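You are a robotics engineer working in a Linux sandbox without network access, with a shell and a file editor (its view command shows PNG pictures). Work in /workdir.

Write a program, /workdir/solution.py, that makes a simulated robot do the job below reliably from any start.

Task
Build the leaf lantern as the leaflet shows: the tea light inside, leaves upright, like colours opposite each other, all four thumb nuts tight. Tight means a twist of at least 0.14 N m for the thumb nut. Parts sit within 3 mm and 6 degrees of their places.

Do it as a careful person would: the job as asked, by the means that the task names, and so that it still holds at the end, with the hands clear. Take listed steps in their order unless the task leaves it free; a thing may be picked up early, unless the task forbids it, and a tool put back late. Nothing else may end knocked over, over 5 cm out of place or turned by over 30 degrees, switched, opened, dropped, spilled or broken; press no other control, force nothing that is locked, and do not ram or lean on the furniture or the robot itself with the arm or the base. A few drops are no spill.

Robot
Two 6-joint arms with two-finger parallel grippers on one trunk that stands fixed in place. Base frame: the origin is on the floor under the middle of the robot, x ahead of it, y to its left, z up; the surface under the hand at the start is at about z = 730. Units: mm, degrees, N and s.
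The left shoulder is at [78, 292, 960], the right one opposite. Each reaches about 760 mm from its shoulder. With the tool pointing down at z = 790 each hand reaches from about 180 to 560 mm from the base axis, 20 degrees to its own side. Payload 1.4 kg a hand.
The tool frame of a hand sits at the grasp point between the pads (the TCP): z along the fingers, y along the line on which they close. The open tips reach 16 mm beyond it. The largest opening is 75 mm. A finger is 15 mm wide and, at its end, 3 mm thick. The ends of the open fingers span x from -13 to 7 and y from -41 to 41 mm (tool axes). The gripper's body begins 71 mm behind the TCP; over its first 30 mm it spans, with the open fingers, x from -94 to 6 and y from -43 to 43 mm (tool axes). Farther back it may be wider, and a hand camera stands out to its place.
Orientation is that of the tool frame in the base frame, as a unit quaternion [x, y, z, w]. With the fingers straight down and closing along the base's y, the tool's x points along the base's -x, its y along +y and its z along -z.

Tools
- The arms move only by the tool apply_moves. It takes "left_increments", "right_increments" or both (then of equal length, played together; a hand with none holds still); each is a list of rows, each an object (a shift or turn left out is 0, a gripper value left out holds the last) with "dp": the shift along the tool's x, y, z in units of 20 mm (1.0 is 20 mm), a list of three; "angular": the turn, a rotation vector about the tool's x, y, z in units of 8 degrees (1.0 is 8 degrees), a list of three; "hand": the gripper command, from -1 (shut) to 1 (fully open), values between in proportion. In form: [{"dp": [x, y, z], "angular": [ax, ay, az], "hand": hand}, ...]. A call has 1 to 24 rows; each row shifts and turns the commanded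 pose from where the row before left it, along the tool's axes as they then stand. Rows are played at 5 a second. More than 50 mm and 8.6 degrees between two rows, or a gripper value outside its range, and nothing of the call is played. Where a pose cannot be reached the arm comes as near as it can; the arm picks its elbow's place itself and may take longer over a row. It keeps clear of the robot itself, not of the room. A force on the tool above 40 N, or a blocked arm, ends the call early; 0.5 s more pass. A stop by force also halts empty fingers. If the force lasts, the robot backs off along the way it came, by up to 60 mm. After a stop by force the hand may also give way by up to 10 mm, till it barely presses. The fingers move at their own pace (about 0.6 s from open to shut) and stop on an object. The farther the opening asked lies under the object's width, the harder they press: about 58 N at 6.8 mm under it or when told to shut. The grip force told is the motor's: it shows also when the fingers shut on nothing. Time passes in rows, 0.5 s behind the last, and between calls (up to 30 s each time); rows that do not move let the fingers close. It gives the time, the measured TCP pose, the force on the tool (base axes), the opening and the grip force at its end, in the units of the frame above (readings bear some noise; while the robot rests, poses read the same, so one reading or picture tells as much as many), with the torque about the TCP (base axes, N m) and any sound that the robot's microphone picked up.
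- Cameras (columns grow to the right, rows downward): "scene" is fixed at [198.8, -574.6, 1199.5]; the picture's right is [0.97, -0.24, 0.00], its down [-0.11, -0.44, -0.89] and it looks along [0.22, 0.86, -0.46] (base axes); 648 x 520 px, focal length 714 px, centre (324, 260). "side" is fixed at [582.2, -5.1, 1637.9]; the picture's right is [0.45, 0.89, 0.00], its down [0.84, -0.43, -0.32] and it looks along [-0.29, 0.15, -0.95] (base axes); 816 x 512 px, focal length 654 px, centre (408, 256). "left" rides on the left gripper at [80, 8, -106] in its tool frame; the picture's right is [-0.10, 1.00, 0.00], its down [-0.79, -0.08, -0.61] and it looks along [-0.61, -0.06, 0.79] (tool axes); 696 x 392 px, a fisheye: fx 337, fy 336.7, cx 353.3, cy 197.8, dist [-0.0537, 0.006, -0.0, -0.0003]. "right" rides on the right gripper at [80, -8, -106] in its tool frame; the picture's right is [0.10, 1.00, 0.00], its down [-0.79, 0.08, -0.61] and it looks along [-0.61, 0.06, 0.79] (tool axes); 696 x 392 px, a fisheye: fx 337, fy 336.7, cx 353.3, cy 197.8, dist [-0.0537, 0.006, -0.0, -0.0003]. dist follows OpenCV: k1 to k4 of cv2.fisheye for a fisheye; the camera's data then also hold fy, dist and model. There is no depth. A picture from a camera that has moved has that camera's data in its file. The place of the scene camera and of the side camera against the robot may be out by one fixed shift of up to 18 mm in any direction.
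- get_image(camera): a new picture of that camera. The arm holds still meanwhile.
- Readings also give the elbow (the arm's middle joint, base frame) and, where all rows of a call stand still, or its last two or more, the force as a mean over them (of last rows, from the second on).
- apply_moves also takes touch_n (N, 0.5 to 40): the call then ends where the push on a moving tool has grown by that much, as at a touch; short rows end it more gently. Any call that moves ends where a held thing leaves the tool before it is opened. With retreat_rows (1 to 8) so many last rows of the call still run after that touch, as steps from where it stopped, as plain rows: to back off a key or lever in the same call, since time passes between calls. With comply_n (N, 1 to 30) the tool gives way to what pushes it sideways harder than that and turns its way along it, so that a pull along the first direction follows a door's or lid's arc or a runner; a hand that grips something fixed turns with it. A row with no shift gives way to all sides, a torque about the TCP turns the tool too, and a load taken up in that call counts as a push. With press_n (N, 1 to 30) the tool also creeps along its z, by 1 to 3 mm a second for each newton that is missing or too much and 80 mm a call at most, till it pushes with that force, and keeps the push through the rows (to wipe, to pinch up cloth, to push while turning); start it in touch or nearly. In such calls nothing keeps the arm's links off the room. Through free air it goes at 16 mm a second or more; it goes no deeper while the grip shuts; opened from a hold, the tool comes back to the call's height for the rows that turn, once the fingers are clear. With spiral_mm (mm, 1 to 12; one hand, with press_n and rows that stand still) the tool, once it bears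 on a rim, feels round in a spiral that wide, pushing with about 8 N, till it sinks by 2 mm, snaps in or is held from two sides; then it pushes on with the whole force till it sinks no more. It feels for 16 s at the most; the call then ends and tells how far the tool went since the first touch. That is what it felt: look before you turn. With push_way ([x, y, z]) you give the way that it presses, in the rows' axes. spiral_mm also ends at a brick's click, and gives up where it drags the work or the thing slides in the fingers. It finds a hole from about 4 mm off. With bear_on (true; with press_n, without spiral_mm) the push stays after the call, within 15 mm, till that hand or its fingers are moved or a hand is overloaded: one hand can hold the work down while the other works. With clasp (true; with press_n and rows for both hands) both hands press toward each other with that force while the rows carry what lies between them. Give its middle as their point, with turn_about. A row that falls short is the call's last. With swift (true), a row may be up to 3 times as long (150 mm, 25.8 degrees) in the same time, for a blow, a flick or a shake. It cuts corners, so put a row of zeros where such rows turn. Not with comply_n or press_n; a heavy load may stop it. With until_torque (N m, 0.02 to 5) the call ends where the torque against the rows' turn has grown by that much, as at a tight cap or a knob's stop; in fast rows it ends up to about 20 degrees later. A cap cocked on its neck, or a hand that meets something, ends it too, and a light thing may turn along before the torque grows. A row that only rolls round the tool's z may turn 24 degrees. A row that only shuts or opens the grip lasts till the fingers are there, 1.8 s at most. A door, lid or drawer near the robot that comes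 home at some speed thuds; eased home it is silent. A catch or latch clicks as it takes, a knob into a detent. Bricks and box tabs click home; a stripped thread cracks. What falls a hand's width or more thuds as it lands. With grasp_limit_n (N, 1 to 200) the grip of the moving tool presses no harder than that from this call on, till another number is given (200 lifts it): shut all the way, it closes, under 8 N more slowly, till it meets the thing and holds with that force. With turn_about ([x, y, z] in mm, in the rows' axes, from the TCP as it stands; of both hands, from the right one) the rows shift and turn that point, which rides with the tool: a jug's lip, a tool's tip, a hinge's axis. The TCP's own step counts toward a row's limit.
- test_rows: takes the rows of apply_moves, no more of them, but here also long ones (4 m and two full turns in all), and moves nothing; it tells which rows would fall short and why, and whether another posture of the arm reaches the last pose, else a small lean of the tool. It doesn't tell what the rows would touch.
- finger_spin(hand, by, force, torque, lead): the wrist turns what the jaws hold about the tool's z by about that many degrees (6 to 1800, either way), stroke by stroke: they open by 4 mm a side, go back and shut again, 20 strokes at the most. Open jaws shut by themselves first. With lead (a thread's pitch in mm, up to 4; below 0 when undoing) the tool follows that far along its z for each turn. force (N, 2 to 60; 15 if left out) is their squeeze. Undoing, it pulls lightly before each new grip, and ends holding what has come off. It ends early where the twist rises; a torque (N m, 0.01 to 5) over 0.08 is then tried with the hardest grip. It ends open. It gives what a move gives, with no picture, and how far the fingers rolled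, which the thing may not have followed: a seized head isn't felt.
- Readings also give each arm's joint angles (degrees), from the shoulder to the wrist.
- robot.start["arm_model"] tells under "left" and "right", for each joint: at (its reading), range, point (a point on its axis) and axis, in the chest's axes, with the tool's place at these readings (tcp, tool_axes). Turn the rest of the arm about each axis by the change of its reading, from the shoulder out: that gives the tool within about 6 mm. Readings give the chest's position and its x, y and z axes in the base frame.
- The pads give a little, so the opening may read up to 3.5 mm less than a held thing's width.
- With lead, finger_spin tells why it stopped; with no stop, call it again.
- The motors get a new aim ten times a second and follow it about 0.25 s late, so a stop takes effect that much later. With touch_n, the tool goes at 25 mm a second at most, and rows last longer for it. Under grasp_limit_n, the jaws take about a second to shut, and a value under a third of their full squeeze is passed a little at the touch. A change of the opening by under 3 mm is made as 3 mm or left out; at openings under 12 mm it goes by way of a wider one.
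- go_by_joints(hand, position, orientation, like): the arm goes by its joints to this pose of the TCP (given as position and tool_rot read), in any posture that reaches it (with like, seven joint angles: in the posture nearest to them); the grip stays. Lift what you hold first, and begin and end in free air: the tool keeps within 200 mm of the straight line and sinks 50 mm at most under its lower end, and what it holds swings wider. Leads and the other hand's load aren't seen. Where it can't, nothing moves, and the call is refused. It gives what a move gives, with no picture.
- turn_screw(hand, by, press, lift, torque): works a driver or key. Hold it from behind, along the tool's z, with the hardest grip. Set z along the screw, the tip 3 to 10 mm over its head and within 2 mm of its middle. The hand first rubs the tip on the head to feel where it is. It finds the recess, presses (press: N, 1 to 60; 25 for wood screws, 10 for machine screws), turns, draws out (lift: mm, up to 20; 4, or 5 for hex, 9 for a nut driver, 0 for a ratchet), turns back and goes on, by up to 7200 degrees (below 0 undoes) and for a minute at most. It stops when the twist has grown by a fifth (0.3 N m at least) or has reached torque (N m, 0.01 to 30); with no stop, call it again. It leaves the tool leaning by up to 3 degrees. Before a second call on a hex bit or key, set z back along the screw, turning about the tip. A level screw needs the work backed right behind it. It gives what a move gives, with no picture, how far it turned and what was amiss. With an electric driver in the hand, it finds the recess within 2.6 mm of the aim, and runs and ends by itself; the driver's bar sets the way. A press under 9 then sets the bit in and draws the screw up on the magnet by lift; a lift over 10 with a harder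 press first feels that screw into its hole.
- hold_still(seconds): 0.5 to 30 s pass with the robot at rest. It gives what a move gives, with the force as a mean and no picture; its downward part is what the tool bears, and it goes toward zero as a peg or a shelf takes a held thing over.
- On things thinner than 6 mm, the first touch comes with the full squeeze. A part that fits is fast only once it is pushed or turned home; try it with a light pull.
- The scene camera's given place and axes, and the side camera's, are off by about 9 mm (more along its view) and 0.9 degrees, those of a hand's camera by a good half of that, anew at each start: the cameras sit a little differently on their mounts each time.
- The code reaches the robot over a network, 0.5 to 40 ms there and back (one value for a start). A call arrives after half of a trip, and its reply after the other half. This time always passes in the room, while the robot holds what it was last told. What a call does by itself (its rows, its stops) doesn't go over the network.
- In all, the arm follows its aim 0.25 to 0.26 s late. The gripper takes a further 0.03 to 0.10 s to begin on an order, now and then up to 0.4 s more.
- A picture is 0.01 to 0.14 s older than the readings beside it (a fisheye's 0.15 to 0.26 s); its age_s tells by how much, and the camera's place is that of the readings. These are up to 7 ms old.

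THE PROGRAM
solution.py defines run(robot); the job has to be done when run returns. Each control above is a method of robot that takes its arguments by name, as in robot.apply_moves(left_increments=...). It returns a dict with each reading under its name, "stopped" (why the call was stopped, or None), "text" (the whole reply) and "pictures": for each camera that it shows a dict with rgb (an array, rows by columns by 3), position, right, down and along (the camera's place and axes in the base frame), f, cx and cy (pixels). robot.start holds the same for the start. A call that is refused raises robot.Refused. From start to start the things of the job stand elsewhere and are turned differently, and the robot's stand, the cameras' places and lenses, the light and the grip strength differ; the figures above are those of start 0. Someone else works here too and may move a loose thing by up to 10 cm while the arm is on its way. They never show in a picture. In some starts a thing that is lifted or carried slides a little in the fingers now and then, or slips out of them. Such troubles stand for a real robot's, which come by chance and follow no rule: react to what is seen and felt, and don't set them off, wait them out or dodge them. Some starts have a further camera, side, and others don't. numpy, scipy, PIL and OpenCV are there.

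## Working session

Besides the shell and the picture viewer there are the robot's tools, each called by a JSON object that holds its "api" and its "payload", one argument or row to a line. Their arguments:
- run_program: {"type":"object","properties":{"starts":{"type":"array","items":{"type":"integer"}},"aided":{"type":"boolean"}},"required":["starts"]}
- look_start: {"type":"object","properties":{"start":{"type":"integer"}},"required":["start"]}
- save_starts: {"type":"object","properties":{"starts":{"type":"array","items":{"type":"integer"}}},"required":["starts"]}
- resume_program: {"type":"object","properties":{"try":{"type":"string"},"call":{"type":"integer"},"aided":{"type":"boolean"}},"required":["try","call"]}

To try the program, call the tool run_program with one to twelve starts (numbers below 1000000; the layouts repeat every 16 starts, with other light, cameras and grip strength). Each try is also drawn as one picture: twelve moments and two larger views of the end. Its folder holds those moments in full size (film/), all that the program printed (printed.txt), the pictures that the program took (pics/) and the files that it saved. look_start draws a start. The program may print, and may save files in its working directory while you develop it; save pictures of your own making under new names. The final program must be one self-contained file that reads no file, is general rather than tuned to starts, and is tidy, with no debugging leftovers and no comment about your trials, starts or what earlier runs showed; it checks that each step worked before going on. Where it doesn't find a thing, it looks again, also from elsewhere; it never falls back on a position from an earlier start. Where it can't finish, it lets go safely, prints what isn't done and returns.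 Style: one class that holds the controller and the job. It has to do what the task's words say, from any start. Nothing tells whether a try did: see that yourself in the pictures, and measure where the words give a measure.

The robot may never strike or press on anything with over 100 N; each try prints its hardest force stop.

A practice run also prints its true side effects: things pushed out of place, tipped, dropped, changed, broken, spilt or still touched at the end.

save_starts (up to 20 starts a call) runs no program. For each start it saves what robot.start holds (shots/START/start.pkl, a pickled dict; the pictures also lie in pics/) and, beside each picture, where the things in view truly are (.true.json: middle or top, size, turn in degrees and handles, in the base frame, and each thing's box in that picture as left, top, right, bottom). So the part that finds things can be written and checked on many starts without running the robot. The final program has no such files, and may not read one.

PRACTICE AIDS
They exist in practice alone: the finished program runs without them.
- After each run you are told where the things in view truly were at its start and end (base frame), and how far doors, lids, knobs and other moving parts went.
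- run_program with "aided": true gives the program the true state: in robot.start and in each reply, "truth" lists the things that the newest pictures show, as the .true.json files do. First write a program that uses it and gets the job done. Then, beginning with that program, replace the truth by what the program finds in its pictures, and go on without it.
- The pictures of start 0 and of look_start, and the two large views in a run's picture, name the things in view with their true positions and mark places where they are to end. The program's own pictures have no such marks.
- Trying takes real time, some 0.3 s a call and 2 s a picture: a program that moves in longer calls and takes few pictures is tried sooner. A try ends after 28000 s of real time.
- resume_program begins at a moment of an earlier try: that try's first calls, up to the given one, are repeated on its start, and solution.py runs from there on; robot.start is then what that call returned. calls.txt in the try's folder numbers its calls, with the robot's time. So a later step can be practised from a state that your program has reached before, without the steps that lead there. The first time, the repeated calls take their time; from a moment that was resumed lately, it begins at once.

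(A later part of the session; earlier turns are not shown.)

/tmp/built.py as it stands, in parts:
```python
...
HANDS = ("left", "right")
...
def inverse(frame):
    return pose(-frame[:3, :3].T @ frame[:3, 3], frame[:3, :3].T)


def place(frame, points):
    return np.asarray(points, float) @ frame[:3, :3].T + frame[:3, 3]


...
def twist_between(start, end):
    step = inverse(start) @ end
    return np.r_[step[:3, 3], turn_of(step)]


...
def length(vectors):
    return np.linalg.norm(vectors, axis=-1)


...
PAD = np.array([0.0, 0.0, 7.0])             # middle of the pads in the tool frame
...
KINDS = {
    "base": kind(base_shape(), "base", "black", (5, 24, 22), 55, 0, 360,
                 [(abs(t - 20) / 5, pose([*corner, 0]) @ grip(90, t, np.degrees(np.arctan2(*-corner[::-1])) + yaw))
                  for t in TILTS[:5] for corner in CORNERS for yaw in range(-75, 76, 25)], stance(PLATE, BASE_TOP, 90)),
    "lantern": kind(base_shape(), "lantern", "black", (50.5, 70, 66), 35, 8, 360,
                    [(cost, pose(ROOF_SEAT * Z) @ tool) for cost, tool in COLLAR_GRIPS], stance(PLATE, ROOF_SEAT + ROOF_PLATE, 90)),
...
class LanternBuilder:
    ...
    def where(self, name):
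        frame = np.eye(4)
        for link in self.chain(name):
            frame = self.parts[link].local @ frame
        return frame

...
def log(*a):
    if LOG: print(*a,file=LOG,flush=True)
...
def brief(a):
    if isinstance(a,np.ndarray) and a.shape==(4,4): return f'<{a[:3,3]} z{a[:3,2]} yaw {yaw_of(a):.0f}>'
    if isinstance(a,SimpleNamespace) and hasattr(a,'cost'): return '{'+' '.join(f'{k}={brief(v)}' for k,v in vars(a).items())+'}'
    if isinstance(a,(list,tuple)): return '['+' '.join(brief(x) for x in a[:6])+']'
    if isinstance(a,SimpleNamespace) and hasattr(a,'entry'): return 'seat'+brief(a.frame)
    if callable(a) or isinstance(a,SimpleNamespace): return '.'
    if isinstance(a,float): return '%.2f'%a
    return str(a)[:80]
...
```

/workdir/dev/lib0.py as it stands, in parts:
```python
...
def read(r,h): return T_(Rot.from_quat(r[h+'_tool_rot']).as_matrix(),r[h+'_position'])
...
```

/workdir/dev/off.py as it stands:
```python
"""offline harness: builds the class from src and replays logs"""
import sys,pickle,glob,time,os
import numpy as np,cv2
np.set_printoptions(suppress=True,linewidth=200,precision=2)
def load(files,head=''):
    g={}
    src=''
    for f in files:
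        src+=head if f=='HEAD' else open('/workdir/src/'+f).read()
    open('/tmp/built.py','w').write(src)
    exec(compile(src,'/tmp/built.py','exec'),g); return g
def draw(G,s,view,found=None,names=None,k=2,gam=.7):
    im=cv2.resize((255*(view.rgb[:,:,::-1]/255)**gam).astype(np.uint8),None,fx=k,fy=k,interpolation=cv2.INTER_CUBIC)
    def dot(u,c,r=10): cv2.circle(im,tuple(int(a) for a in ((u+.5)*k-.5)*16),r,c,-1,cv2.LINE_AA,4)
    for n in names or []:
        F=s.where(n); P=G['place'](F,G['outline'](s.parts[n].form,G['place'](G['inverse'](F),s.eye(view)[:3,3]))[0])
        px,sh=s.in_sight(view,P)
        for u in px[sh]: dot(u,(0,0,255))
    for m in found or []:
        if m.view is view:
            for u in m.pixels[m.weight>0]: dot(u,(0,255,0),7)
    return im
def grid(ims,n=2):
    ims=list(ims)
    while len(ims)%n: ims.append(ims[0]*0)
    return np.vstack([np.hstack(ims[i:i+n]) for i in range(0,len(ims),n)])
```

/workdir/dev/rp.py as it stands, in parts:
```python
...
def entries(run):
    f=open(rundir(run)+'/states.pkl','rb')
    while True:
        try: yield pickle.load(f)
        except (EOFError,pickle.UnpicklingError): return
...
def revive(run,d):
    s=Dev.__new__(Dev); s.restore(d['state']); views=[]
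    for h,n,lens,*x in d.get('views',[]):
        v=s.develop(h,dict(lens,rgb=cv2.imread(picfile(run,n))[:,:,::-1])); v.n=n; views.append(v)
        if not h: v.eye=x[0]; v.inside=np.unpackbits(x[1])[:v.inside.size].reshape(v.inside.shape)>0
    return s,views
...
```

```bash
cd /workdir; cat dev/devmix.py; cat dev/mk.sh; cat dev/x15.py; cat dev/x14.py; cat dev/x13.py
```

```text
# ======== dev only
import pickle, time
np.set_printoptions(suppress=True,linewidth=220,precision=2)
LOG=open('log.txt','a') if __name__!='off' else None
def log(*a):
    if LOG: print(*a,file=LOG,flush=True)
class Spy:
    def __init__(s,robot): s._r=robot; s.n=0; s.start=robot.start; s.Refused=robot.Refused; s.truth=robot.start.get('truth')
    def __getattr__(s,k):
        f=getattr(s._r,k)
        def g(**kw):
            r=f(**kw); s.n+=1
            if r.get('truth'): s.truth=r['truth']
            if k!='get_image':
                h='left' if ('left_increments' in kw or kw.get('hand')=='left') else 'right'
                o={a:b for a,b in kw.items() if 'increments' not in a}
                log(f'  #{s.n}',k,h,len(kw.get(h+'_increments',[])),o,'t',r.get('clock'),'w',r.get(h+'_grip_width'),'F',r.get(h+'_force'),'T',r.get(h+'_torque'),(r.get('stopped') or '')[:260],{a:b for a,b in r.items() if a not in s.start and 'mean' not in a and 'allow' not in a and a!='truth' and 'stopped' not in a } or '')
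            return r
        return g
class Dev(LanternBuilder):
    def state(s):
        def pk(parts): return {n:dict({k:v for k,v in vars(p).items() if k not in('form','kind')},kind=next((k for k in KINDS if KINDS[k] is p.kind),None)) for n,p in parts.items()}
        return dict(parts=pk(s.parts),missing=pk(s.missing),arms=s.arms,reply={k:v for k,v in s.reply.items() if k not in('pictures','text','truth')},
                    rest={k:v for k,v in vars(s).items() if k not in('parts','arms','reply','robot','missing','rng')})
    def restore(s,st):
        forms=dict(boar=board_shape,room=room_shape,plat=platform_shape)
        s.arms=st['arms']; [vars(a).setdefault('laden',False) for a in s.arms.values()]; s.reply=st['reply']; vars(s).update(st['rest'])
        def un(parts):
            out={}
            for n,p in parts.items():
                if n=='z': continue
                k=KINDS.get(p.get('kind') or n.rstrip('0123'))
                out[n]=SimpleNamespace(**dict({'haunts':[],'lost_at':p['local'][:3,3]},**dict(p,kind=k)),form=gripper_shape(s.arms[n].opening) if n in HANDS else k.form if k else forms[n[:4]]())
            return out
        s.parts=un(st['parts']); s.missing=un(st.get('missing',{}))
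    def keep(s,tag,**kw):
        with open('states.pkl','ab') as f: pickle.dump(dict(tag=tag,n=s.robot.n,state=s.state(),**kw),f)
    def run_rows(s,hand,aims,*a,**k):
        A=s.arms[hand]; b=(A.aim,s.reading(hand))
        try: return super().run_rows(hand,aims,*a,**k)
        finally:
            with open('moves.pkl','ab') as f: pickle.dump((s.robot.n,hand,*b,A.aim,s.reading(hand),s.reply[hand+'_force'],s.reply[hand+'_joint angles']),f)
    def snap(s,hand):
        v=super().snap(hand); v.n=s.robot.n; return v
    def study(s,views,names,reaches=(6,3,2),slack=None):
        if LOG: s.keep('study',views=[(v.hand,v.n,{k:x for k,x in v.lens.items() if k!='rgb'},getattr(v,'eye',None),None if v.hand else np.packbits(v.inside)) for v in views],names=names,reaches=reaches,slack=slack)
        b={n:s.parts[n].local for n in s.parts}
        f=super().study(views,names,reaches,slack)
        log('   look',[(v.hand,v.n) for v in views],'board %.2f'%s.parts['board'].support,*[f'{v.hand} {twist_between(b[v.hand],s.parts[v.hand].local)}' for v in views if v.hand],
            *['| %s %.2f/%d %s'%(n,s.parts[n].support,s.parts[n].marks,twist_between(b[n],s.parts[n].local)) for n in names if s.parts[n].marks>5])
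        return f
    def resume(s,run,n):
        f=open(f'/workdir/runs/{run}/states.pkl','rb')
        while True:
            d=pickle.load(f)
            if d['tag']=='mark' and d['n']==n: break
        s.restore(d['state']); s.robot.n=n
        s.note(s.robot.start)
    def mark(s,t=''):
        s.keep('mark'); log('== MARK',s.robot.n,t,'t=%.0f'%s.reply['clock']); print(t,s.robot.n,end='; ')
    def attempt(s,step,*a):
        def g(*a):
            try: return step(*a)
            except s.Trouble as e: log('!! TROUBLE',s.robot.n,e); print('[!%d %s]'%(s.robot.n,str(e)[:70]),end=' '); raise
        r=super().attempt(g,*a); s.mark(r if isinstance(r,str) else getattr(step,'__name__','')[:5]); return r
    def stroke(s,plan,*a):
        r=super().stroke(plan,*a); log('   stroke',plan.name,tuple(map(float,a)),'felt [%.2f]'%r,'left %.2f/%.2f'%(s.parts[plan.name].local[2,3]-NUT_DOWN,s.turned[plan.name])); return r
    def survey(s):
        super().survey(); log('missing',list(s.missing),'red',s.red,*[f'{n} {brief(s.where(n))};' for n in s.parts]); s.mark('survey')

def brief(a):
    if isinstance(a,np.ndarray) and a.shape==(4,4): return f'<{a[:3,3]} z{a[:3,2]} yaw {yaw_of(a):.0f}>'
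    if isinstance(a,SimpleNamespace) and hasattr(a,'cost'): return '{'+' '.join(f'{k}={brief(v)}' for k,v in vars(a).items())+'}'
    if isinstance(a,(list,tuple)): return '['+' '.join(brief(x) for x in a[:6])+']'
    if isinstance(a,SimpleNamespace) and hasattr(a,'entry'): return 'seat'+brief(a.frame)
    if callable(a) or isinstance(a,SimpleNamespace): return '.'
    if isinstance(a,float): return '%.2f'%a
    return str(a)[:80]
def trace(name,pre=True,post=False):
    f=getattr(LanternBuilder,name,None)
    if f is None: return
    def g(s,*a,**k):
        if pre: log('>>',name,*map(brief,a),*[f'{x}={brief(y)}' for x,y in k.items()])
        t=time.time(); r=f(s,*a,**k)
        if post: log('<<',name,*([] if pre else [x for x in a if isinstance(x,str)]),brief(r),'%.1fs'%(time.time()-t))
        return r
    g.__name__=name; setattr(Dev,name,g)
for n in 'pick insert let_go line_up lose install search drag_base carry_lantern pin_down set_aside fetch tighten run_down take_fallen start_nut recover clear_site travel back_off bar'.split(): trace(n)
for n in 'plan offset lookout locate choose_site plan_aside plan_righting plan_strokes regain follow_board'.split(): trace(n,False,True)
def guarded(fn,cls=None):
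    def run(robot):
        s=(cls or Dev)(Spy(robot)); t=time.time()
        try: fn(s)
        except Exception as e:
            import traceback; log(traceback.format_exc()); print('EXC',s.robot.n,repr(e)[:200])
        print('%.0f s real, %.0f cpu'%(time.time()-t,time.process_time()))
    return run

def resumed(run_,n,until=None):
    """continues the job from a mark"""
    @guarded
    def run(s):
        s.resume(run_,n); s.turned=dict(dict.fromkeys(NUTS,0.),**s.turned); s.twists=dict({k:[] for k in NUTS},**s.twists)
        Dev.survey=lambda s:None
        if s.robot.n>0 and any(k in s.family('base') for k in POSTS):
            Dev.clear_site=lambda s:None; Dev.drag_base=lambda s,site:None; Dev.choose_site=lambda s:s.site
        if length(s.site-pose(MAT)).max()>1e-6: Dev.choose_site=lambda s:s.site
        for step in s.build():
            if step==until: break
    return run

class Dropper(Dev):
    """lets chosen carries end in a drop, for practice"""
    odds={}; most=1
    def __init__(s,robot):
        super().__init__(robot); s.fuse=None; s.drops={}; s.rescue=False
        s.rng=np.random.default_rng(int(abs(sum(robot.start['left_joint angles']+robot.start['right_joint angles'])*1000+robot.start['pictures']['scene']['rgb'].sum()))%2**31)
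        call=robot.apply_moves
        def moves(**k):
            h='left' if 'left_increments' in k else 'right'; rows=k[h+'_increments']
            if s.fuse is not None and s.arms[h].load:
                for i,r in enumerate(rows):
                    s.fuse-=length(np.array(r['dp']))>.2
                    if s.fuse<0:
                        s.fuse=None; w=s.width(h); log('** DROP',s.arms[h].load); print('*drop',end=' ')
                        call(**{h+'_increments':rows[:i]+[dict(r,hand=(w+6)/37.5-1)]})
                        return dict(call(**{h+'_increments':[{'hand':-1}]}),stopped='the held thing left the tool')
            return call(**k)
        robot.apply_moves=moves
    def fetch(s,names,seat):
        s.fuse=None; return super().fetch(names,seat)
    def set_aside(s,*a):
        s.rescue=True; s.fuse=None
        try: return super().set_aside(*a)
        finally: s.rescue=False
    def pick(s,hand,name,grip):
        k=name.rstrip('0123')
        if not s.rescue and name not in s.drops and s.arms[hand].load!=name:
            s.drops[name]=s.rng.random()<s.odds.get(k,0)
            if s.drops[name]: s.fuse=int(s.rng.integers(2,13))
        return super().pick(hand,name,grip)
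    def let_go(s,*a): s.fuse=None; return super().let_go(*a)
    def start_nut(s,*a): s.fuse=None; return super().start_nut(*a)
    def locate(s,name,views,*a):
        r=super().locate(name,views,*a)
        if r and not a: log('** FOUND',name,brief(s.where(name)),s.parts[name].parent,'%.2f'%s.parts[name].support); print('@%s %.0f,%.0f,%.0f L%.0f'%(name,*place(s.where(name),s.parts[name].kind.middle),lean_of(s.where(name))),end=' ')
        return r
#!/bin/sh
# usage: mk.sh [dev experiment file]   (no argument: clean build)
cd /workdir
if [ -n "$1" ]; then cat $(ls src/[a-y]*.py | sort) dev/devmix.py "$@" > solution.py; else cat $(ls src/*.py | sort) > solution.py; fi
python -m py_compile solution.py

Dropper.odds=dict(post=.4,nut=.1,dome=.6)
trace('make_way'); trace('site_clear_of',False,True); trace('crown')
def job(s): s.work()
run=guarded(job,Dropper)
TRIES=5
Dropper.odds=dict(light=.5,post=.25,roof=.5,nut=.55,dome=.8)
_vp=LanternBuilder.viewpoints
Dropper.viewpoints=lambda s,p:_vp(s,p)[:12]
def job(s):
    gone=[]
    def go(*a):
        try: return s.attempt(*a)
        except s.Trouble as e:
            print('GIVEUP',end=' '); log('** GIVEUP')
            for n in list(s.missing): del s.missing[n]; gone.append(n)
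            if s.handled in s.parts and s.handled not in s.family('base'): gone.append(s.handled)
            s.attempt(s.stand_down)
    s.survey(); s.site=s.choose_site()
    if "light" in s.parts and s.plan("light", LIGHT_SEAT, 15).hand: go(s.install,['light'],LIGHT_SEAT)
    s.attempt(s.clear_site); s.attempt(s.bring_to,s.site,s.drag_base,14)
    if 'light' not in gone: go(s.install,['light'],LIGHT_SEAT)
    for p in POST_SEATS:
        if s.waiting([n for n in POSTS if n not in gone]): go(s.install,[n for n in POSTS if n not in gone],p)
    if not s.waiting(POSTS):
        for p in PANE_SEATS: go(s.install,[n for n in PANES if n not in gone],p)
    go(s.install,['roof'],ROOF_PLACE)
    for p in NUT_SEATS[:3]: go(s.install,[n for n in NUTS if n not in gone],p)
    if 'roof' in s.family('base'): go(s.install,['dome'],DOME_SEAT)
run=guarded(job,Dropper)
def job(s):
    s.survey(); rng=np.random.default_rng(int(s.reply['clock']*1000)+int(abs(s.reply['left_force'][0])*100))
    for k,name in enumerate(('pane0','pane1')):
        spot=upright([-85,-170+110*k,25],rng.uniform(-20,20))
        p=s.plan(name,seat(spot,hover=30,parent=None))
        s.pick(p.hand,name,p.grip); s.travel(p.hand,p.goal)
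        s.arms[p.hand].load=None; s.set_opening(p.hand,20)
        with suppress(s.Trouble): s.lose(name,'dropped')
        s.back_off(p.hand)
    for name,slot in (('pane2',1),('pane3',0)):
        p=s.plan(name,RACK_SLOTS[slot])
        if not p.hand: print('noplan',name); continue
        print('\n',name,'roll %.0f margin %.0f'%(np.degrees(np.arcsin(p.grip[2,1])),s.reach(p.hand,[shifted(s.where(name)@p.grip,36*Z)])),end=' ')
        try:
            s.pick(p.hand,name,p.grip); print('w',s.width(p.hand),'sup %.2f/%.2f'%(s.parts[name].support,s.parts['board'].support),twist_between(squared(p.grip),inverse(s.parts[name].local)).round(0),end=' ')
            st=s.insert(p.hand,name,RACK_SLOTS[slot]); s.let_go(p.hand,name,st); print('ok',end='')
        except s.Trouble as e:
            print('TROUBLE',s.robot.n,e,end='; '); 
            if s.arms['right'].load: return
            s.recover()
run=guarded(job)
```

```bash
cd /workdir/dev; cat > q11.py <<'E'
from rp import *
run='037_start339'
E=[d for d in entries(run)]
print([(d['n'],d['tag']) for d in E if d['tag']=='mark'])
d=[d for d in E if d['tag']=='study' and d['n']>850][0]
s,views=revive(run,d)
print(d['n'],list(s.missing),brief(s.where('base')))
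last=[d for d in E if d['tag']=='study'][-1]
for d in E:
    if d['tag']=='study' and d['n']>838:
        s,views=revive(run,d)
        if 'nut1' in s.parts: print(d['n'],[ (v.hand,v.n) for v in views],brief(inverse(s.where('base'))@s.where('nut1')), place(inverse(s.where('base'))@s.where('nut1'),KINDS['nut'].middle)); break
E
python3 q11.py; grep -n "FOUND\|TROUBLE" ../runs/037_start339/log.txt | tail -24 | cut -c1-200
```

```text
[(32, 'mark'), (72, 'mark'), (94, 'mark'), (120, 'mark'), (120, 'mark'), (194, 'mark'), (274, 'mark'), (327, 'mark'), (417, 'mark'), (456, 'mark'), (498, 'mark'), (537, 'mark'), (580, 'mark'), (635, 'mark'), (668, 'mark'), (717, 'mark'), (920, 'mark'), (999, 'mark')]
852 ['nut1'] <[ -9.62 -64.75   1.79] z[0. 0. 1.] yaw -0>
862 [('right', 862)] <[ 30.91  55.68 126.79] z[ 0.22 -0.98 -0.  ] yaw 13> [ 32.48  48.8  126.77]
942:** FOUND roof <[125.29 215.26  -0.07] z[-0.  0.  1.] yaw 68> None 0.24
1086:!! TROUBLE 681 the thumb nut slipped out of the fingers
1106:** FOUND nut2 <[-56.63  86.71   0.  ] z[ 0. -0.  1.] yaw 132> None 0.54
1245:!! TROUBLE 755 the thumb nut slipped out of the fingers
1273:** FOUND nut1 <[-136.7    19.05    0.01] z[0. 0. 1.] yaw 174> None 0.51
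1384:!! TROUBLE 838 the thumb nut slipped out of the fingers
1407:** FOUND nut1 <[ 21.91  -8.99 128.46] z[ 0.2  -0.98 -0.  ] yaw 11> None 0.56
1460:!! TROUBLE 849 the thumb nut lies where no hand can take it
1483:** FOUND nut1 <[ 21.62  -8.94 128.37] z[ 0.21 -0.98  0.  ] yaw 12> None 0.47
1663:!! TROUBLE 920 the thumb nut lies where no hand can take it
1684:** FOUND nut1 <[ 20.54 -26.65 128.47] z[-0.23  0.97 -0.  ] yaw -167> None 0.70
1738:!! TROUBLE 929 the thumb nut lies where no hand can take it
1763:** FOUND nut1 <[ 20.65 -26.89 128.45] z[-0.24  0.97 -0.  ] yaw -166> None 0.40
1817:!! TROUBLE 940 the thumb nut lies where no hand can take it
1842:** FOUND nut1 <[ 21.23 -26.74 128.44] z[-0.27  0.96 -0.  ] yaw -164> None 0.47
1896:!! TROUBLE 951 the thumb nut lies where no hand can take it
1921:** FOUND nut1 <[ 20.98 -26.85 128.38] z[-0.23  0.97 -0.  ] yaw -167> None 0.38
1975:!! TROUBLE 962 the thumb nut lies where no hand can take it
2000:** FOUND nut1 <[ 20.79 -26.85 128.41] z[-0.24  0.97 -0.  ] yaw -166> None 0.50
2054:!! TROUBLE 973 the thumb nut lies where no hand can take it
2080:** FOUND nut1 <[ 20.9  -26.89 128.33] z[-0.24  0.97 -0.  ] yaw -166> None 0.46
2134:!! TROUBLE 985 the thumb nut lies where no hand can take it
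2159:** FOUND nut1 <[ 20.8  -26.87 128.36] z[-0.24  0.97 -0.  ] yaw -166> None 0.52
2213:!! TROUBLE 996 the thumb nut lies where no hand can take it
```

```bash
cd /workdir/dev; cat > q12.py <<'E'
from rp import *
import re
from multiprocessing import Pool
def one(R):
    run=os.path.basename(R)
    if not os.path.exists(R+'/states.pkl'): return ''
    log_=open(R+'/log.txt').read().split('\n')
    drops=set()
    slips=[]
    for i,l in enumerate(log_):
        if l.startswith('!! TROUBLE') and 'slipped' in l:
            slips.append((int(l.split()[2]),any('** DROP' in x for x in log_[max(0,i-6):i])))
    out=[]; cur=None; carries=[]
    for d in entries(run):
        if d['tag']!='study': continue
        st=d['state']; held=[(n,p) for n,p in st['parts'].items() if p['parent'] in HANDS]
        for n,p in held:
            if cur is None or cur['name']!=n or d['n']-cur['last']>25:
                cur=dict(name=n,first=d['n'],locals=[]); carries.append(cur)
            cur['last']=d['n']; cur['locals'].append(p['local']); cur['kind']=p['kind']
    for c in carries:
        k=KINDS[c['kind']]
        g0=inverse(c['locals'][0]); g1=inverse(c['locals'][-1])
        tip0=place(g0,[0,0,16]); tip1=place(g1,[0,0,16])
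        ang=length(twist_between(g0,g1)[3:])
        sl=[x for x in slips if c['first']-2<=x[0]<=c['last']+6]
        if sl and not sl[0][1]: out.append('%s@%d OUT(+%d) tip %.1f'%(c['name'],c['first'],sl[0][0]-c['first'],tip0[2]))
        elif length(place(g1,PAD)-place(g0,PAD))>3 or ang>8: out.append('%s@%d slid %s %.0fdeg'%(c['name'],c['first'],(place(g1,PAD)-place(g0,PAD)).round(0),ang))
    return run+' n=%d '%len(carries)+'; '.join(out)
with Pool(6) as p:
    for r in p.imap(one,sorted(glob.glob('/workdir/runs/03[3-8]_*'))): print(r,flush=True)
E
nproc; timeout 570 python3 q12.py
```

```text
2
033_start64 n=18 post3@149 slid [-0.  3. -1.] 1deg
033_start66 n=19 dome@1557 slid [-0. -1. 10.] 2deg
033_start67 n=17 post0@276 slid [ 1. -0.  3.] 1deg
033_start69 n=20 pane3@528 slid [-1. -1. 16.] 2deg
033_start70 n=0 
033_start71 n=18 light@111 slid [ 0. -0.  1.] 31deg
033_start72 n=18 
033_start73 n=17 pane0@340 slid [-4. -0.  1.] 10deg; pane3@706 slid [-1. -1. 47.] 3deg; roof@788 slid [0. 0. 8.] 0deg
033_start74 n=9 pane0@372 slid [-3. -1. 49.] 12deg
033_start75 n=19 nut0@82 OUT(+1) tip 4.9
033_start76 n=20 pane3@550 slid [ 1.  0. 14.] 3deg
033_start79 n=19 nut3@112 OUT(+1) tip 4.4; post2@217 slid [ 1. -0.  2.] 15deg; pane1@608 slid [-1. -0.  3.] 3deg; pane3@708 slid [ 0. -1. 11.] 1deg; nut1@1155 slid [ 0. -0. -3.] 71deg
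034_start80 n=17 light@91 slid [ 0. -1.  1.] 31deg; nut1@904 slid [1. 0. 2.] 25deg
034_start81 n=19 nut3@120 slid [-0. -0.  7.] 1deg
034_start84 n=16 
034_start85 n=20 pane3@576 slid [-1. -0.  5.] 1deg
034_start86 n=18 post1@147 OUT(+1) tip 61.5; pane3@475 slid [ 0. -0.  7.] 0deg; nut2@599 slid [-22.  -1.  17.] 40deg
034_start89 n=17 
034_start90 n=19 pane1@426 slid [-3.  0.  2.] 1deg; pane3@511 slid [-5.  0. -1.] 1deg
034_start91 n=19 pane3@499 slid [ 0. -0.  4.] 1deg
034_start92 n=12 pane0@389 slid [-4.  0. -1.] 1deg
034_start93 n=16 
034_start94 n=17 pane2@416 slid [0. 0. 4.] 1deg
034_start95 n=19 pane0@389 slid [-6.  0. -1.] 1deg; pane3@554 slid [-2.  0.  4.] 1deg
035_start100 n=15 post0@112 slid [-1.  0. -5.] 70deg; post2@250 slid [-7. -0. -1.] 1deg; dome@679 slid [-0. -0. -0.] 90deg
035_start102 n=14 light@43 slid [-1. -0. -2.] 115deg
035_start103 n=17 
035_start104 n=15 
035_start107 n=17 post1@325 slid [ 0. -0. -0.] 90deg; dome@767 slid [-1.  0.  0.] 15deg
035_start109 n=14 post3@140 slid [-1. -0.  3.] 0deg; pane3@288 slid [-3.  0. -1.] 1deg; pane2@334 slid [-2.  0.  3.] 1deg; nut2@528 slid [ 1. -1. -1.] 30deg; nut1@579 slid [0. 0. 1.] 30deg; nut3@640 slid [0. 0. 6.] 1deg

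035_start111 n=18 nut2@133 OUT(+1) tip 4.5; pane2@570 slid [ 0. -0. -3.] 0deg; pane3@653 slid [1. 0. 3.] 0deg; nut3@782 slid [ 1.  1. -1.] 101deg
035_start113 n=13 dome@556 slid [-1.  1.  1.] 31deg
035_start114 n=19 light@43 slid [ 1. -1. -9.] 123deg; nut2@799 slid [1. 0. 5.] 80deg
035_start117 n=16 post1@357 slid [-2. -1. -6.] 114deg; roof@480 slid [ 0. -0.  4.] 0deg; nut3@508 slid [-2. -1.  1.] 75deg
035_start124 n=21 roof@600 slid [-0.  0. -2.] 15deg
036_start300 n=20 pane3@594 slid [1. 0. 4.] 1deg
036_start301 n=16 
036_start302 n=13 pane0@307 slid [0. 0. 5.] 0deg; pane2@411 slid [0. 0. 3.] 1deg
036_start303 n=19 pane3@493 slid [1. 0. 3.] 1deg
036_start305 n=19 post0@174 slid [ 0.  3. -1.] 0deg
036_start307 n=14 nut1@749 slid [ 0. -1. -1.] 58deg
036_start309 n=20 
036_start310 n=16 light@44 slid [-0. -1. -0.] 114deg
036_start312 n=18 
036_start313 n=16 nut0@819 slid [-1.  1. -1.] 59deg; dome@1396 OUT(+1) tip 27.8
036_start314 n=19 pane0@344 slid [-3. -0. -0.] 1deg
036_start315 n=19 base@1566 OUT(+5) tip 122.5
037_start320 n=20 nut3@613 OUT(+1) tip 5.5
037_start321 n=19 nut0@628 slid [-0. -0. -2.] 94deg; dome@1474 slid [-0.  0. -0.] 165deg
037_start323 n=19 pane1@354 slid [0. 0. 3.] 1deg; nut2@639 slid [-0.  0.  3.] 34deg; base@1602 slid [1. 2. 1.] 90deg
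037_start324 n=5 post3@123 OUT(+1) tip 61.5
037_start325 n=20 nut2@599 slid [ 1.  1. -1.] 90deg; nut0@746 slid [ 1. -0. -1.] 135deg; nut3@803 slid [ 1. -0. -1.] 76deg
037_start326 n=16 light@43 slid [ 0. -0.  1.] 116deg; nut0@551 slid [ 0. -1. -2.] 34deg
037_start327 n=18 dome@67 slid [2. 1. 2.] 1deg; light@170 slid [-1.  1.  2.] 31deg; pane0@401 slid [ 5.  0. -1.] 1deg; nut0@682 OUT(+1) tip 4.2; nut3@732 slid [-0.  1. -3.] 180deg; dome@1596 slid [ 0. -0. -1.] 29deg
037_start329 n=18 nut0@672 slid [-1.  0. -1.] 166deg; nut0@721 slid [-6.  0.  5.] 52deg
037_start330 n=23 nut1@635 slid [-10.   0.   5.] 167deg; nut2@948 slid [-1. -1. -7.] 106deg; nut3@1086 slid [ 2.  0. 14.] 114deg
037_start331 n=19 nut1@707 slid [ 2.  0. -1.] 30deg; nut3@777 slid [-0. -0.  1.] 15deg
037_start334 n=17 dome@1460 slid [ 0.  2. -0.] 165deg
037_start339 n=15 roof@592 OUT(+1) tip 9.1; nut2@679 slid [ 1.  0. -1.] 60deg; nut1@731 OUT(+24) tip 7.0; nut0@872 slid [0. 0. 1.] 125deg
038_start400 n=17 light@98 slid [ 1. -1.  2.] 31deg; post3@152 slid [-0. -0. -0.] 180deg
038_start401 n=5 
038_start403 n=17 post0@276 slid [2. 0. 0.] 180deg; nut3@629 slid [-0.  0.  1.] 46deg; dome@1497 slid [-1. -0. -1.] 15deg
038_start404 n=16 post1@226 slid [ 0. -1. -0.] 90deg
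038_start405 n=6 post2@195 slid [ 3. -0.  6.] 130deg
038_start406 n=16 light@42 slid [-0. -0. -1.] 117deg; post2@234 slid [ 0.  0. -0.] 90deg; nut2@658 slid [-1.  0. -2.] 166deg; nut1@705 slid [-0.  0.  0.] 152deg
038_start408 n=18 nut3@94 slid [0. 0. 5.] 0deg
038_start409 n=18 light@47 slid [ 0. -3. -2.] 1deg; post1@203 slid [ 0.  0. -1.] 90deg; post3@338 slid [ 0. -1. -2.] 90deg
038_start410 n=19 post2@296 slid [ 0.  0. -1.] 90deg; nut2@688 slid [ 2. -1. -0.] 165deg
038_start411 n=19 post2@275 slid [ 0.  0. -2.] 180deg
038_start412 n=17 post3@204 slid [-0. -0.  0.] 93deg; post2@383 slid [ 4.  0. -8.] 95deg
038_start414 n=17 
```

```bash
cd /workdir; sed -n 1225,1246p runs/037_start339/log.txt | cut -c1-250; echo ......; sed -n 1325,1385p runs/037_start339/log.txt | cut -c1-250
```

```text
  #742 apply_moves right 1 {} t 738.9 w 32.5 F [-1.0, 0.6, -0.7] T [-0.02, 0.0, -0.03]  
  #743 apply_moves left 17 {} t 742.9 w 75.0 F [-0.3, 0.6, 0.1] T [-0.02, 0.0, -0.03]  
>> pick right nut1 <[ 0.62 -2.31 21.6 ] z[-0.09  0.33 -0.94] yaw -75>
>> travel right <[-152.97  -68.15   66.6 ] z[ 0.09  0.33 -0.94] yaw -105> 35
  #744 apply_moves right 21 {} t 748.1 w 35.5 F [-0.7, -0.9, 0.4] T [0.01, -0.01, -0.01]  
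   look [('right', 745)] board 0.65 right [-0.05 -0.81 -0.74  0.19  0.    0.1 ] | nut1 0.91/70 [ 0.33  1.76 -0.   -0.    0.    0.  ] | base 0.96/111 [ 0.76  1.87 -0.47  0.35 -0.35  0.18] | post0 1.00/12 [ 0.19 -0.26 -0.    0.16  0.08  0.46] | post1 1
  #746 apply_moves right 2 {} t 749.3 w 35.5 F [-0.6, 0.0, 0.9] T [0.0, 0.01, 0.02]  
   look [('right', 747)] board 0.85 right [ 0.08 -0.09 -0.38  0.08  0.05 -0.01] | nut1 0.89/72 [-0.49  0.07 -0.    0.    0.   -0.  ] | base 0.99/103 [-0.    0.69 -0.41  0.09 -0.01  0.11] | post1 1.00/15 [ 0.09 -0.05 -0.    0.08 -0.08 -0.06] | pane2 0
  #748 apply_moves right 3 {} t 750.6 w 35.5 F [-0.4, 0.5, 1.5] T [-0.05, 0.01, 0.0]  
<< follow_board False 0.0s
   look [('right', 749)] board 0.59 right [-0.61  0.46 -0.16 -0.01 -0.08 -0.09] | nut1 0.92/73 [ 0.69 -0.25 -0.    0.   -0.   -0.  ] | base 1.00/79 [ 0.47 -0.39 -0.17 -0.07 -0.06 -0.2 ] | post1 1.00/12 [ 0.07  0.08 -0.   -0.06  0.14  0.02] | pane2 1.
  #750 apply_moves right 2 {} t 751.7 w 35.5 F [-0.2, -0.1, -0.6] T [-0.02, 0.0, -0.03]  
  #751 apply_moves right 1 {'grasp_limit_n': 200} t 752.6 w 20.5 F [-0.3, -0.2, -0.3] T [0.0, 0.04, -0.02]  
   look [('right', 752)] board 0.70 right [ 0.27  0.4   0.1  -0.05  0.04 -0.01] | nut1 0.89/61 [-0.9   0.49  0.    0.    0.   -0.  ] | base 1.00/87 [-0.15 -0.2   0.16  0.01  0.03 -0.03] | post0 1.00/6 [ 0.02  0.    0.   -0.02 -0.02 -0.3 ] | post1 1.0
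  #753 apply_moves right 5 {} t 754.3 w 20.5 F [-0.4, -0.4, -1.2] T [0.02, 0.0, -0.01]  
   look [('right', 754)] board 0.70 right [ 0.47  0.23 -0.12 -0.02  0.09  0.04] | nut1 0.87/61 [ 0.16 -0.75  0.46  0.05  0.31 -0.1 ] | base 0.93/111 [-0.52  0.27 -0.07 -0.02  0.13  0.15] | post0 1.00/19 [ 0.03 -0.    0.   -0.04 -0.06 -0.22] | post1 1
>> insert right nut1 seat<[ 50.   50.  122.6] z[0. 0. 1.] yaw 0>
>> travel right <[ 38.84 -16.14 162.49] z[ 0.08  0.33 -0.94] yaw -104>
  #755 apply_moves right 19 {} t 756.4 w 0.0 F [-0.8, -1.4, -0.4] T [0.01, -0.02, -0.05] stopped in row 5 (right hand): the held thing left the tool; the commanded pose is now the measured one 
>> lose nut1 slipped out of the fingers
!! TROUBLE 755 the thumb nut slipped out of the fingers
>> recover
......
   look [('left', 795), ('right', 796)] board 0.98 left [ 0.39  0.13  0.28 -0.04  0.09  0.02] right [ 0.11  0.11 -0.18  0.01 -0.01  0.  ] | nut1 0.58/80 [ 0.04 -0.1  -0.01 -0.19 -0.03 -0.01] | base 0.90/146 [-0.04 -0.11  0.18  0.03  0.01  0.06] | pos
<< regain nut1 False 0.7s
   look [('left', 795), ('right', 796)] board 0.99 left [ 0.   -0.01 -0.01 -0.    0.01  0.  ] right [ 0.01  0.03 -0.04  0.   -0.    0.  ] | nut1 0.57/81 [ 0.02 -0.08  0.02 -0.18 -0.02 -0.01] | base 0.89/146 [-0.05 -0.    0.06  0.01  0.01  0.01] | pos
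  #797 apply_moves left 2 {} t 830.5 w 20.3 F [-1.6, 0.8, -0.8] T [-0.02, -0.06, -0.02]  
  #798 apply_moves left 2 {} t 831.4 w 20.3 F [2.0, -2.7, 0.6] T [0.0, -0.02, 0.04]  
  #799 apply_moves left 2 {} t 832.4 w 20.3 F [-0.3, 0.6, -1.4] T [-0.02, -0.02, -0.01]  
  #800 apply_moves left 2 {} t 833.3 w 20.3 F [0.6, -0.4, -0.6] T [-0.04, 0.0, 0.02]  
   look [('left', 801), ('right', 802)] board 0.99 left [-0.03 -0.16  0.08 -0.01 -0.    0.01] right [ 0.04  0.12 -0.16  0.   -0.01  0.  ] | nut1 0.59/81 [-0.04 -0.08  0.05 -0.27 -0.03 -0.01] | base 0.90/147 [-0.01  0.06  0.05 -0.01 -0.   -0.05] | pos
<< regain nut1 False 0.7s
   look [('left', 801), ('right', 802)] board 0.99 left [-0.   -0.02 -0.01 -0.   -0.   -0.  ] right [ 0.02  0.02 -0.03  0.   -0.    0.  ] | nut1 0.59/81 [-0.03 -0.06  0.04 -0.15  0.01 -0.01] | base 0.89/147 [-0.02 -0.    0.02  0.   -0.01 -0.01] | pos
  #803 apply_moves left 2 {} t 835.6 w 20.3 F [1.9, -1.2, -0.6] T [0.01, -0.03, 0.01]  
   look [('left', 804), ('right', 805)] board 0.99 left [ 0.13  0.26  0.15 -0.04  0.05 -0.04] right [ 0.07  0.15 -0.13  0.   -0.01 -0.  ] | nut1 0.60/81 [-0.01 -0.01  0.02  0.06  0.04 -0.01] | base 0.89/148 [-0.08 -0.05  0.02  0.01 -0.01 -0.05] | pos
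<< regain nut1 False 0.7s
   look [('left', 804), ('right', 805)] board 0.99 left [-0.    0.02  0.01 -0.    0.01 -0.01] right [ 0.01  0.01 -0.02  0.   -0.    0.  ] | nut1 0.60/81 [-0.   -0.02  0.01  0.03  0.03 -0.01] | base 0.89/148 [-0.    0.01  0.01 -0.    0.    0.01] | pos
<< offset nut1 [-0.19  0.6   6.76] 0.0s
  #806 apply_moves left 4 {} t 838.2 w 20.3 F [1.3, -2.1, 8.0] T [0.08, -0.02, 0.01]  
   look [('left', 807), ('right', 808)] board 0.99 left [-1.04  0.39 -0.54  0.02 -0.11 -0.08] right [ 0.13  0.1  -0.04  0.01 -0.   -0.  ] | nut1 0.60/80 [ 0.01 -0.06  0.11  0.13  0.03  0.  ] | base 0.88/142 [ 0.17 -0.06 -0.2  -0.04  0.06  0.04] | pos
<< offset nut1 [-0.88  0.83  3.09] 0.0s
  #809 apply_moves left 2 {} t 839.5 w 20.3 F [-1.6, 0.8, -1.3] T [0.03, -0.03, 0.0]  
>> line_up left nut1 seat<[ 50.   50.  122.6] z[0. 0. 1.] yaw -120> [0.65 0.47 6.4 ] 0.70
  #810 apply_moves left 2 {} t 840.4 w 20.3 F [-2.0, 1.0, -0.5] T [0.04, 0.0, 0.01]  
  #811 apply_moves left 2 {} t 841.4 w 20.3 F [-0.4, 0.5, 0.2] T [0.01, 0.0, 0.02]  
  #812 apply_moves left 2 {} t 842.3 w 20.3 F [2.4, -1.3, 0.8] T [0.0, 0.03, 0.01]  
  #813 apply_moves left 2 {} t 843.3 w 20.3 F [-1.4, 1.1, -0.7] T [0.02, -0.01, -0.02]  
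   look [('left', 814), ('right', 815)] board 0.98 left [ 0.43 -0.04  0.22 -0.07  0.08  0.05] right [-0.    0.08 -0.1   0.   -0.01  0.01] | nut1 0.51/80 [ 0.08 -0.1   0.08  0.04  0.03 -0.  ] | base 0.88/148 [ 0.    0.1   0.08 -0.03 -0.01 -0.03] | pos
<< regain nut1 False 0.8s
   look [('left', 814), ('right', 815)] board 0.98 left [ 0.01 -0.02 -0.02 -0.01  0.    0.01] right [ 0.01  0.02 -0.01  0.   -0.    0.  ] | nut1 0.53/80 [ 0.07 -0.13  0.1   0.02  0.03 -0.  ] | base 0.88/148 [-0.02  0.01 -0.    0.01  0.   -0.  ] | pos
  #816 apply_moves left 2 {} t 845.6 w 20.3 F [-0.7, 0.9, -0.9] T [-0.04, -0.02, -0.01]  
   look [('left', 817), ('right', 818)] board 0.99 left [ 0.47 -0.97  0.03  0.04  0.03  0.1 ] right [ 0.    0.06 -0.09 -0.   -0.02  0.  ] | nut1 0.59/80 [-0.06  0.01 -0.03 -0.05  0.02 -0.01] | base 0.88/147 [ 0.04  0.    0.    0.02  0.   -0.01] | pos
<< regain nut1 False 0.8s
   look [('left', 817), ('right', 818)] board 0.99 left [ 0.02 -0.05 -0.02 -0.    0.    0.01] right [ 0.02  0.02 -0.01  0.   -0.    0.  ] | nut1 0.58/80 [-0.06  0.02 -0.05 -0.09  0.01 -0.01] | base 0.88/147 [-0.02 -0.01  0.    0.01 -0.01 -0.02] | pos
  #819 apply_moves left 2 {} t 847.9 w 20.3 F [0.2, -0.6, -1.5] T [0.04, 0.03, -0.02]  
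   look [('left', 820), ('right', 821)] board 0.99 left [ 0.09 -0.48 -0.06  0.06  0.01  0.02] right [ 0.02  0.03 -0.06  0.   -0.02  0.  ] | nut1 0.51/80 [ 0.06 -0.16  0.09 -0.29 -0.03 -0.01] | base 0.87/147 [ 0.09  0.08 -0.08  0.01  0.01  0.06] | pos
<< regain nut1 True 0.7s
   look [('left', 820), ('right', 821)] board 0.99 left [ 0.01 -0.08 -0.01  0.01  0.    0.01] right [ 0.04  0.01 -0.    0.    0.   -0.  ] | nut1 0.57/80 [ 0.03  0.02  0.01  0.76  0.24 -0.01] | base 0.87/148 [-0.01 -0.04 -0.02  0.01 -0.02 -0.02] | pos
  #822 apply_moves left 2 {} t 850.2 w 20.3 F [-2.2, 1.5, -1.6] T [-0.03, 0.01, 0.01]  
  #823 apply_moves left 2 {} t 851.1 w 20.3 F [-0.8, 0.8, -1.2] T [0.03, 0.01, 0.02]  
   look [('left', 824), ('right', 825)] board 0.99 left [-0.32  1.38  0.22 -0.1   0.07 -0.15] right [ 0.11  0.13 -0.06  0.01 -0.   -0.01] | nut1 0.49/80 [-0.03  0.05 -0.15  0.5   0.19 -0.02] | base 0.88/144 [-0.2  -0.13  0.05  0.05  0.01 -0.02] | pos
<< regain nut1 False 0.7s
   look [('left', 824), ('right', 825)] board 0.99 left [-0.01  0.02  0.   -0.    0.   -0.01] right [ 0.    0.01 -0.    0.   -0.    0.  ] | nut1 0.50/80 [-0.02  0.1  -0.    0.42  0.18 -0.02] | base 0.88/144 [-0.01  0.    0.03  0.    0.01  0.01] | pos
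<< offset nut1 [2.   1.89 5.63] 0.0s
  #826 apply_moves left 4 {} t 853.9 w 20.2 F [1.5, -1.7, 8.1] T [0.04, 0.02, 0.01]  
   look [('left', 827), ('right', 828)] board 0.98 left [-0.39 -0.31 -0.52  0.03 -0.03  0.01] right [ 0.06  0.11  0.03  0.    0.   -0.01] | nut1 0.53/79 [ 0.    0.09  0.07  0.05  0.1  -0.03] | base 0.86/144 [ 0.23  0.1  -0.28 -0.11  0.07  0.09] | pos
<< offset nut1 [3.1  0.99 4.55] 0.0s
  #829 apply_moves left 2 {} t 855.2 w 20.2 F [-0.2, 0.2, -1.2] T [0.0, -0.02, -0.03]  
>> line_up left nut1 seat<[ 50.   50.  122.6] z[0. 0. 1.] yaw -120> [-0.25  0.76  6.4 ] 0.70
  #830 apply_moves left 2 {} t 856.1 w 20.2 F [0.1, 0.6, 1.4] T [0.03, 0.0, 0.05]  
  #831 apply_moves left 2 {} t 857.1 w 20.2 F [1.1, -1.3, -0.9] T [0.01, 0.02, 0.0]  
   look [('left', 832), ('right', 833)] board 0.99 left [ 0.49 -1.03  0.23  0.01  0.01  0.15] right [ 0.02  0.1  -0.12 -0.   -0.01  0.  ] | nut1 0.54/80 [-0.1   0.12  0.01  0.36  0.13 -0.01] | base 0.87/142 [-0.1  -0.09  0.28  0.11 -0.05 -0.09] | pos
<< regain nut1 False 0.8s
   look [('left', 832), ('right', 833)] board 0.99 left [ 0.   -0.05 -0.03 -0.01 -0.    0.01] right [-0.    0.03 -0.01 -0.   -0.    0.  ] | nut1 0.58/80 [-0.04  0.05  0.01  0.26  0.11 -0.01] | base 0.87/142 [-0.05  0.    0.07  0.02 -0.01  0.  ] | pos
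  #834 apply_moves left 2 {} t 859.4 w 20.2 F [-1.4, 0.6, 0.0] T [-0.02, 0.01, 0.0]  
  #835 apply_moves left 2 {} t 860.4 w 20.2 F [-0.1, 0.9, -0.7] T [0.01, 0.0, -0.01]  
   look [('left', 836), ('right', 837)] board 1.00 left [ 0.07 -0.59 -0.11  0.03  0.01  0.05] right [ 0.18  0.14  0.07  0.01  0.04 -0.02] | nut1 0.59/80 [ 0.05 -0.11  0.05  0.36  0.16 -0.01] | base 0.89/146 [-0.07  0.24  0.06 -0.04 -0.01 -0.03] | pos
<< regain nut1 False 0.8s
   look [('left', 836), ('right', 837)] board 1.00 left [ 0.01 -0.03 -0.02 -0.    0.    0.  ] right [-0.01  0.02 -0.    0.    0.   -0.  ] | nut1 0.56/80 [ 0.02 -0.06  0.08  0.19  0.12 -0.02] | base 0.90/146 [-0.03 -0.03  0.05 -0.01  0.    0.01] | pos
<< offset nut1 [-0.53  0.36  7.27] 0.0s
  #838 apply_moves left 5 {} t 863.2 w 13.5 F [-1.0, 0.7, 0.3] T [-0.03, 0.03, 0.01]  
>> lose nut1 slipped out of the fingers
!! TROUBLE 838 the thumb nut slipped out of the fingers
>> recover
```

```bash
cd /workdir; sed -n 1273,1324p runs/037_start339/log.txt | cut -c1-210; cd dev; python3 rp.py 037_start339 ../v/a.png 777,6,nut1,7 786,6,nut1,7 789,6,nut1,7 795,6,nut1,7 796,8,nut1,7 837,8,nut1,7
```

```text
** FOUND nut1 <[-136.7    19.05    0.01] z[0. 0. 1.] yaw 174> None 0.51
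<< offset nut2 [-100.73    0.48   -0.17] 0.0s
<< offset nut3 [  -0.03 -100.03   -0.48] 0.0s
>> fetch [nut0 nut1] seat<[ 50.   50.  122.6] z[0. 0. 1.] yaw 0>
<< plan nut1 {cost=5.12 name=nut1 hand=left grip=<[ 0.62 -2.31 21.6 ] z[-0.09  0.33 -0.94] yaw -75> end=<[ 40.7  -14.95 123.41] z[0.01 0.   1.  ] yaw -16> goal=<[ 38.5  -14.24 145.02] z[ 0.32 -0.09 -0.94] yaw 1
<< lookout right <[-105.38 -229.42  197.72] z[ 0.25  0.43 -0.87] yaw -120> 0.1s
>> travel right <[-105.38 -229.42  197.72] z[ 0.25  0.43 -0.87] yaw -120> 75
  #769 apply_moves right 11 {} t 802.9 w 74.6 F [1.0, -0.5, 1.0] T [0.0, -0.01, -0.02]  
>> pick left nut1 <[ 0.62 -2.31 21.6 ] z[-0.09  0.33 -0.94] yaw -75>
>> travel left <[-137.06   21.41   66.61] z[ 0.05 -0.34 -0.94] yaw 99> 35
  #770 apply_moves left 8 {} t 805.1 w 35.0 F [0.7, -1.1, -0.6] T [0.01, -0.03, 0.01]  
   look [('left', 771)] board 0.83 left [-0.3  -0.29 -0.02  0.09  0.05  0.19] | nut1 0.55/69 [-0.83  0.83  0.    0.   -0.    0.  ] | base 0.99/83 [ 1.12 -0.3   0.1  -0.04 -0.16  0.09] | pane1 0.99/72 [ 0.28  0.
<< regain nut1 False 0.2s
   look [('left', 771)] board 0.84 left [ 0.04  0.05 -0.07  0.02  0.02  0.03] | nut1 0.59/69 [-0.08 -0.15  0.    0.   -0.    0.  ] | base 1.00/83 [ 0.09 -0.04 -0.01 -0.01 -0.05  0.02] | pane1 0.99/72 [-0.01  0.
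  #772 apply_moves left 2 {} t 806.6 w 35.0 F [0.4, -0.6, 1.1] T [0.01, 0.01, -0.01]  
   look [('left', 773)] board 0.81 left [-0.36  0.01 -0.13 -0.01 -0.05  0.03] | nut1 0.58/71 [-0.13  0.26  0.    0.   -0.    0.  ] | base 1.00/77 [ 0.25 -0.05 -0.09  0.04 -0.03 -0.01] | pane1 0.86/86 [-0.07  0.
<< regain nut1 False 0.2s
   look [('left', 773)] board 0.80 left [-0.02 -0.   -0.02  0.   -0.   -0.01] | nut1 0.59/71 [ 0.    0.08  0.    0.   -0.    0.  ] | base 1.00/77 [ 0.07 -0.05 -0.05  0.01  0.    0.02] | pane1 0.87/85 [ 0.    0.
  #774 apply_moves left 3 {} t 808.2 w 35.0 F [-0.1, 0.4, -0.6] T [-0.01, 0.01, -0.02]  
   look [('left', 775)] board 0.76 left [ 0.43  1.25 -0.43 -0.07  0.02 -0.2 ] | nut1 0.41/73 [-0.23 -0.46 -0.   -0.   -0.    0.  ] | base 0.99/68 [ 0.52 -0.28  0.05 -0.02 -0.04  0.22] | pane1 1.00/72 [ 0.05 -0.
<< regain nut1 False 0.2s
   look [('left', 775)] board 0.74 left [-0.02  0.06  0.03 -0.   -0.   -0.01] | nut1 0.38/73 [ 0.22 -0.12 -0.   -0.   -0.   -0.  ] | base 0.99/68 [ 0.17 -0.05 -0.01 -0.03 -0.03  0.05] | pane1 1.00/72 [-0.02  0.
  #776 apply_moves left 1 {'grasp_limit_n': 200} t 809.6 w 20.3 F [-0.8, 0.3, 3.7] T [0.0, -0.01, -0.04]  
   look [('left', 777)] board 0.72 left [-0.19  0.03 -0.04 -0.01 -0.    0.03] | nut1 0.29/62 [-0.59  0.85  0.   -0.   -0.   -0.  ] | base 0.99/74 [-0.08  0.12 -0.02 -0.03  0.04 -0.15] | pane1 1.00/72 [ 0.03 -0.
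<< regain nut1 False 0.2s
   look [('left', 777)] board 0.72 left [ 0.01  0.01  0.01  0.   -0.    0.01] | nut1 0.50/62 [-0.5   1.09  0.    0.   -0.   -0.  ] | base 0.99/74 [-0.04  0.   -0.    0.    0.01 -0.03] | pane1 1.00/72 [ 0.   -0.
  #778 apply_moves left 5 {} t 811.6 w 20.3 F [0.5, -0.8, -1.7] T [-0.01, 0.01, -0.03]  
   look [('left', 779)] board 0.80 left [ 0.78 -0.03 -0.05  0.06  0.1  -0.12] | nut1 0.43/61 [-0.12  0.1   0.3   1.63  0.34  0.04] | base 1.00/89 [-0.91  0.36 -0.05  0.15  0.06 -0.17] | pane1 0.99/72 [-0.03  0.
<< regain nut1 False 0.3s
   look [('left', 779)] board 0.82 left [-0.   -0.02 -0.03  0.01  0.01 -0.01] | nut1 0.44/61 [0.   0.02 0.07 0.42 0.08 0.01] | base 1.00/89 [-0.08  0.07  0.02  0.03  0.02 -0.01] | pane1 0.99/72 [ 0.01 -0.02 -0.
>> insert left nut1 seat<[ 50.   50.  122.6] z[0. 0. 1.] yaw 0>
>> travel left <[ 37.96 -14.48 161.87] z[ 0.3  -0.08 -0.95] yaw 164>
  #780 apply_moves left 20 {} t 817.5 w 20.3 F [-0.5, -0.6, -0.2] T [-0.02, 0.0, 0.01]  
   look [('left', 781), ('right', 782)] board 0.97 left [ 0.52 -1.36  0.49  0.07  0.03  0.2 ] right [ 0.25 -0.1  -0.51  0.05  0.01  0.03] | nut1 0.55/85 [-0.08 -0.62  0.41  0.21 -0.04  0.06] | base 0.86/146 [-0
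<< regain nut1 True 0.7s
   look [('left', 781), ('right', 782)] board 0.97 left [-0.   -0.02  0.01  0.01  0.    0.02] right [ 0.06  0.04 -0.17 -0.    0.    0.01] | nut1 0.65/83 [ 0.03 -0.15  0.05 -0.28 -0.07 -0.  ] | base 0.87/146 [-0
>> line_up left nut1 seat<[ 50.   50.  122.6] z[0. 0. 1.] yaw -120> [0.  0.  6.4] 0.70
  #783 apply_moves left 2 {} t 819.8 w 20.3 F [1.7, -1.6, -0.1] T [-0.01, 0.02, 0.01]  
  #784 apply_moves left 2 {} t 820.7 w 20.3 F [-1.5, 1.9, -1.4] T [0.0, -0.03, -0.02]  
   look [('left', 785), ('right', 786)] board 0.98 left [ 0.05 -0.17  0.05  0.01  0.03  0.02] right [ 0.12  0.13 -0.27  0.01 -0.01 -0.  ] | nut1 0.57/80 [ 0.01  0.08  0.26  0.25  0.08 -0.  ] | base 0.88/148 [-0
<< regain nut1 False 0.6s
   look [('left', 785), ('right', 786)] board 0.98 left [ 0.01 -0.02 -0.01  0.    0.01  0.01] right [ 0.03  0.02 -0.07  0.    0.    0.  ] | nut1 0.53/80 [0.08 0.05 0.1  0.45 0.1  0.  ] | base 0.87/148 [-0.04 -0
<< offset nut1 [ 0.62 -0.45  6.15] 0.0s
  #787 apply_moves left 4 {} t 823.2 w 20.3 F [1.5, -1.8, 8.1] T [0.08, 0.03, -0.04]  
   look [('left', 788), ('right', 789)] board 0.97 left [-0.49  0.19 -0.27  0.05 -0.03 -0.07] right [ 0.17  0.15 -0.12  0.   -0.01 -0.01] | nut1 0.58/80 [-0.   -0.3   0.21 -0.47 -0.11 -0.  ] | base 0.89/144 [-0
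<< offset nut1 [ 0.36 -0.34  2.85] 0.0s
  #790 apply_moves left 2 {} t 824.5 w 20.3 F [0.2, -0.4, -0.4] T [-0.02, -0.02, -0.06]  
>> line_up left nut1 seat<[ 50.   50.  122.6] z[0. 0. 1.] yaw -120> [0.  0.  6.4] 0.70
  #791 apply_moves left 2 {} t 825.5 w 20.3 F [-1.8, 0.5, -0.4] T [-0.01, 0.0, -0.02]  
  #792 apply_moves left 2 {} t 826.4 w 20.3 F [-0.6, 0.6, 0.3] T [0.03, -0.01, 0.03]  
  #793 apply_moves left 2 {} t 827.4 w 20.3 F [-1.2, 1.0, -0.3] T [0.0, 0.01, 0.01]  
  #794 apply_moves left 2 {} t 828.3 w 20.3 F [0.1, 0.0, -0.8] T [0.01, -0.05, -0.02]  
```

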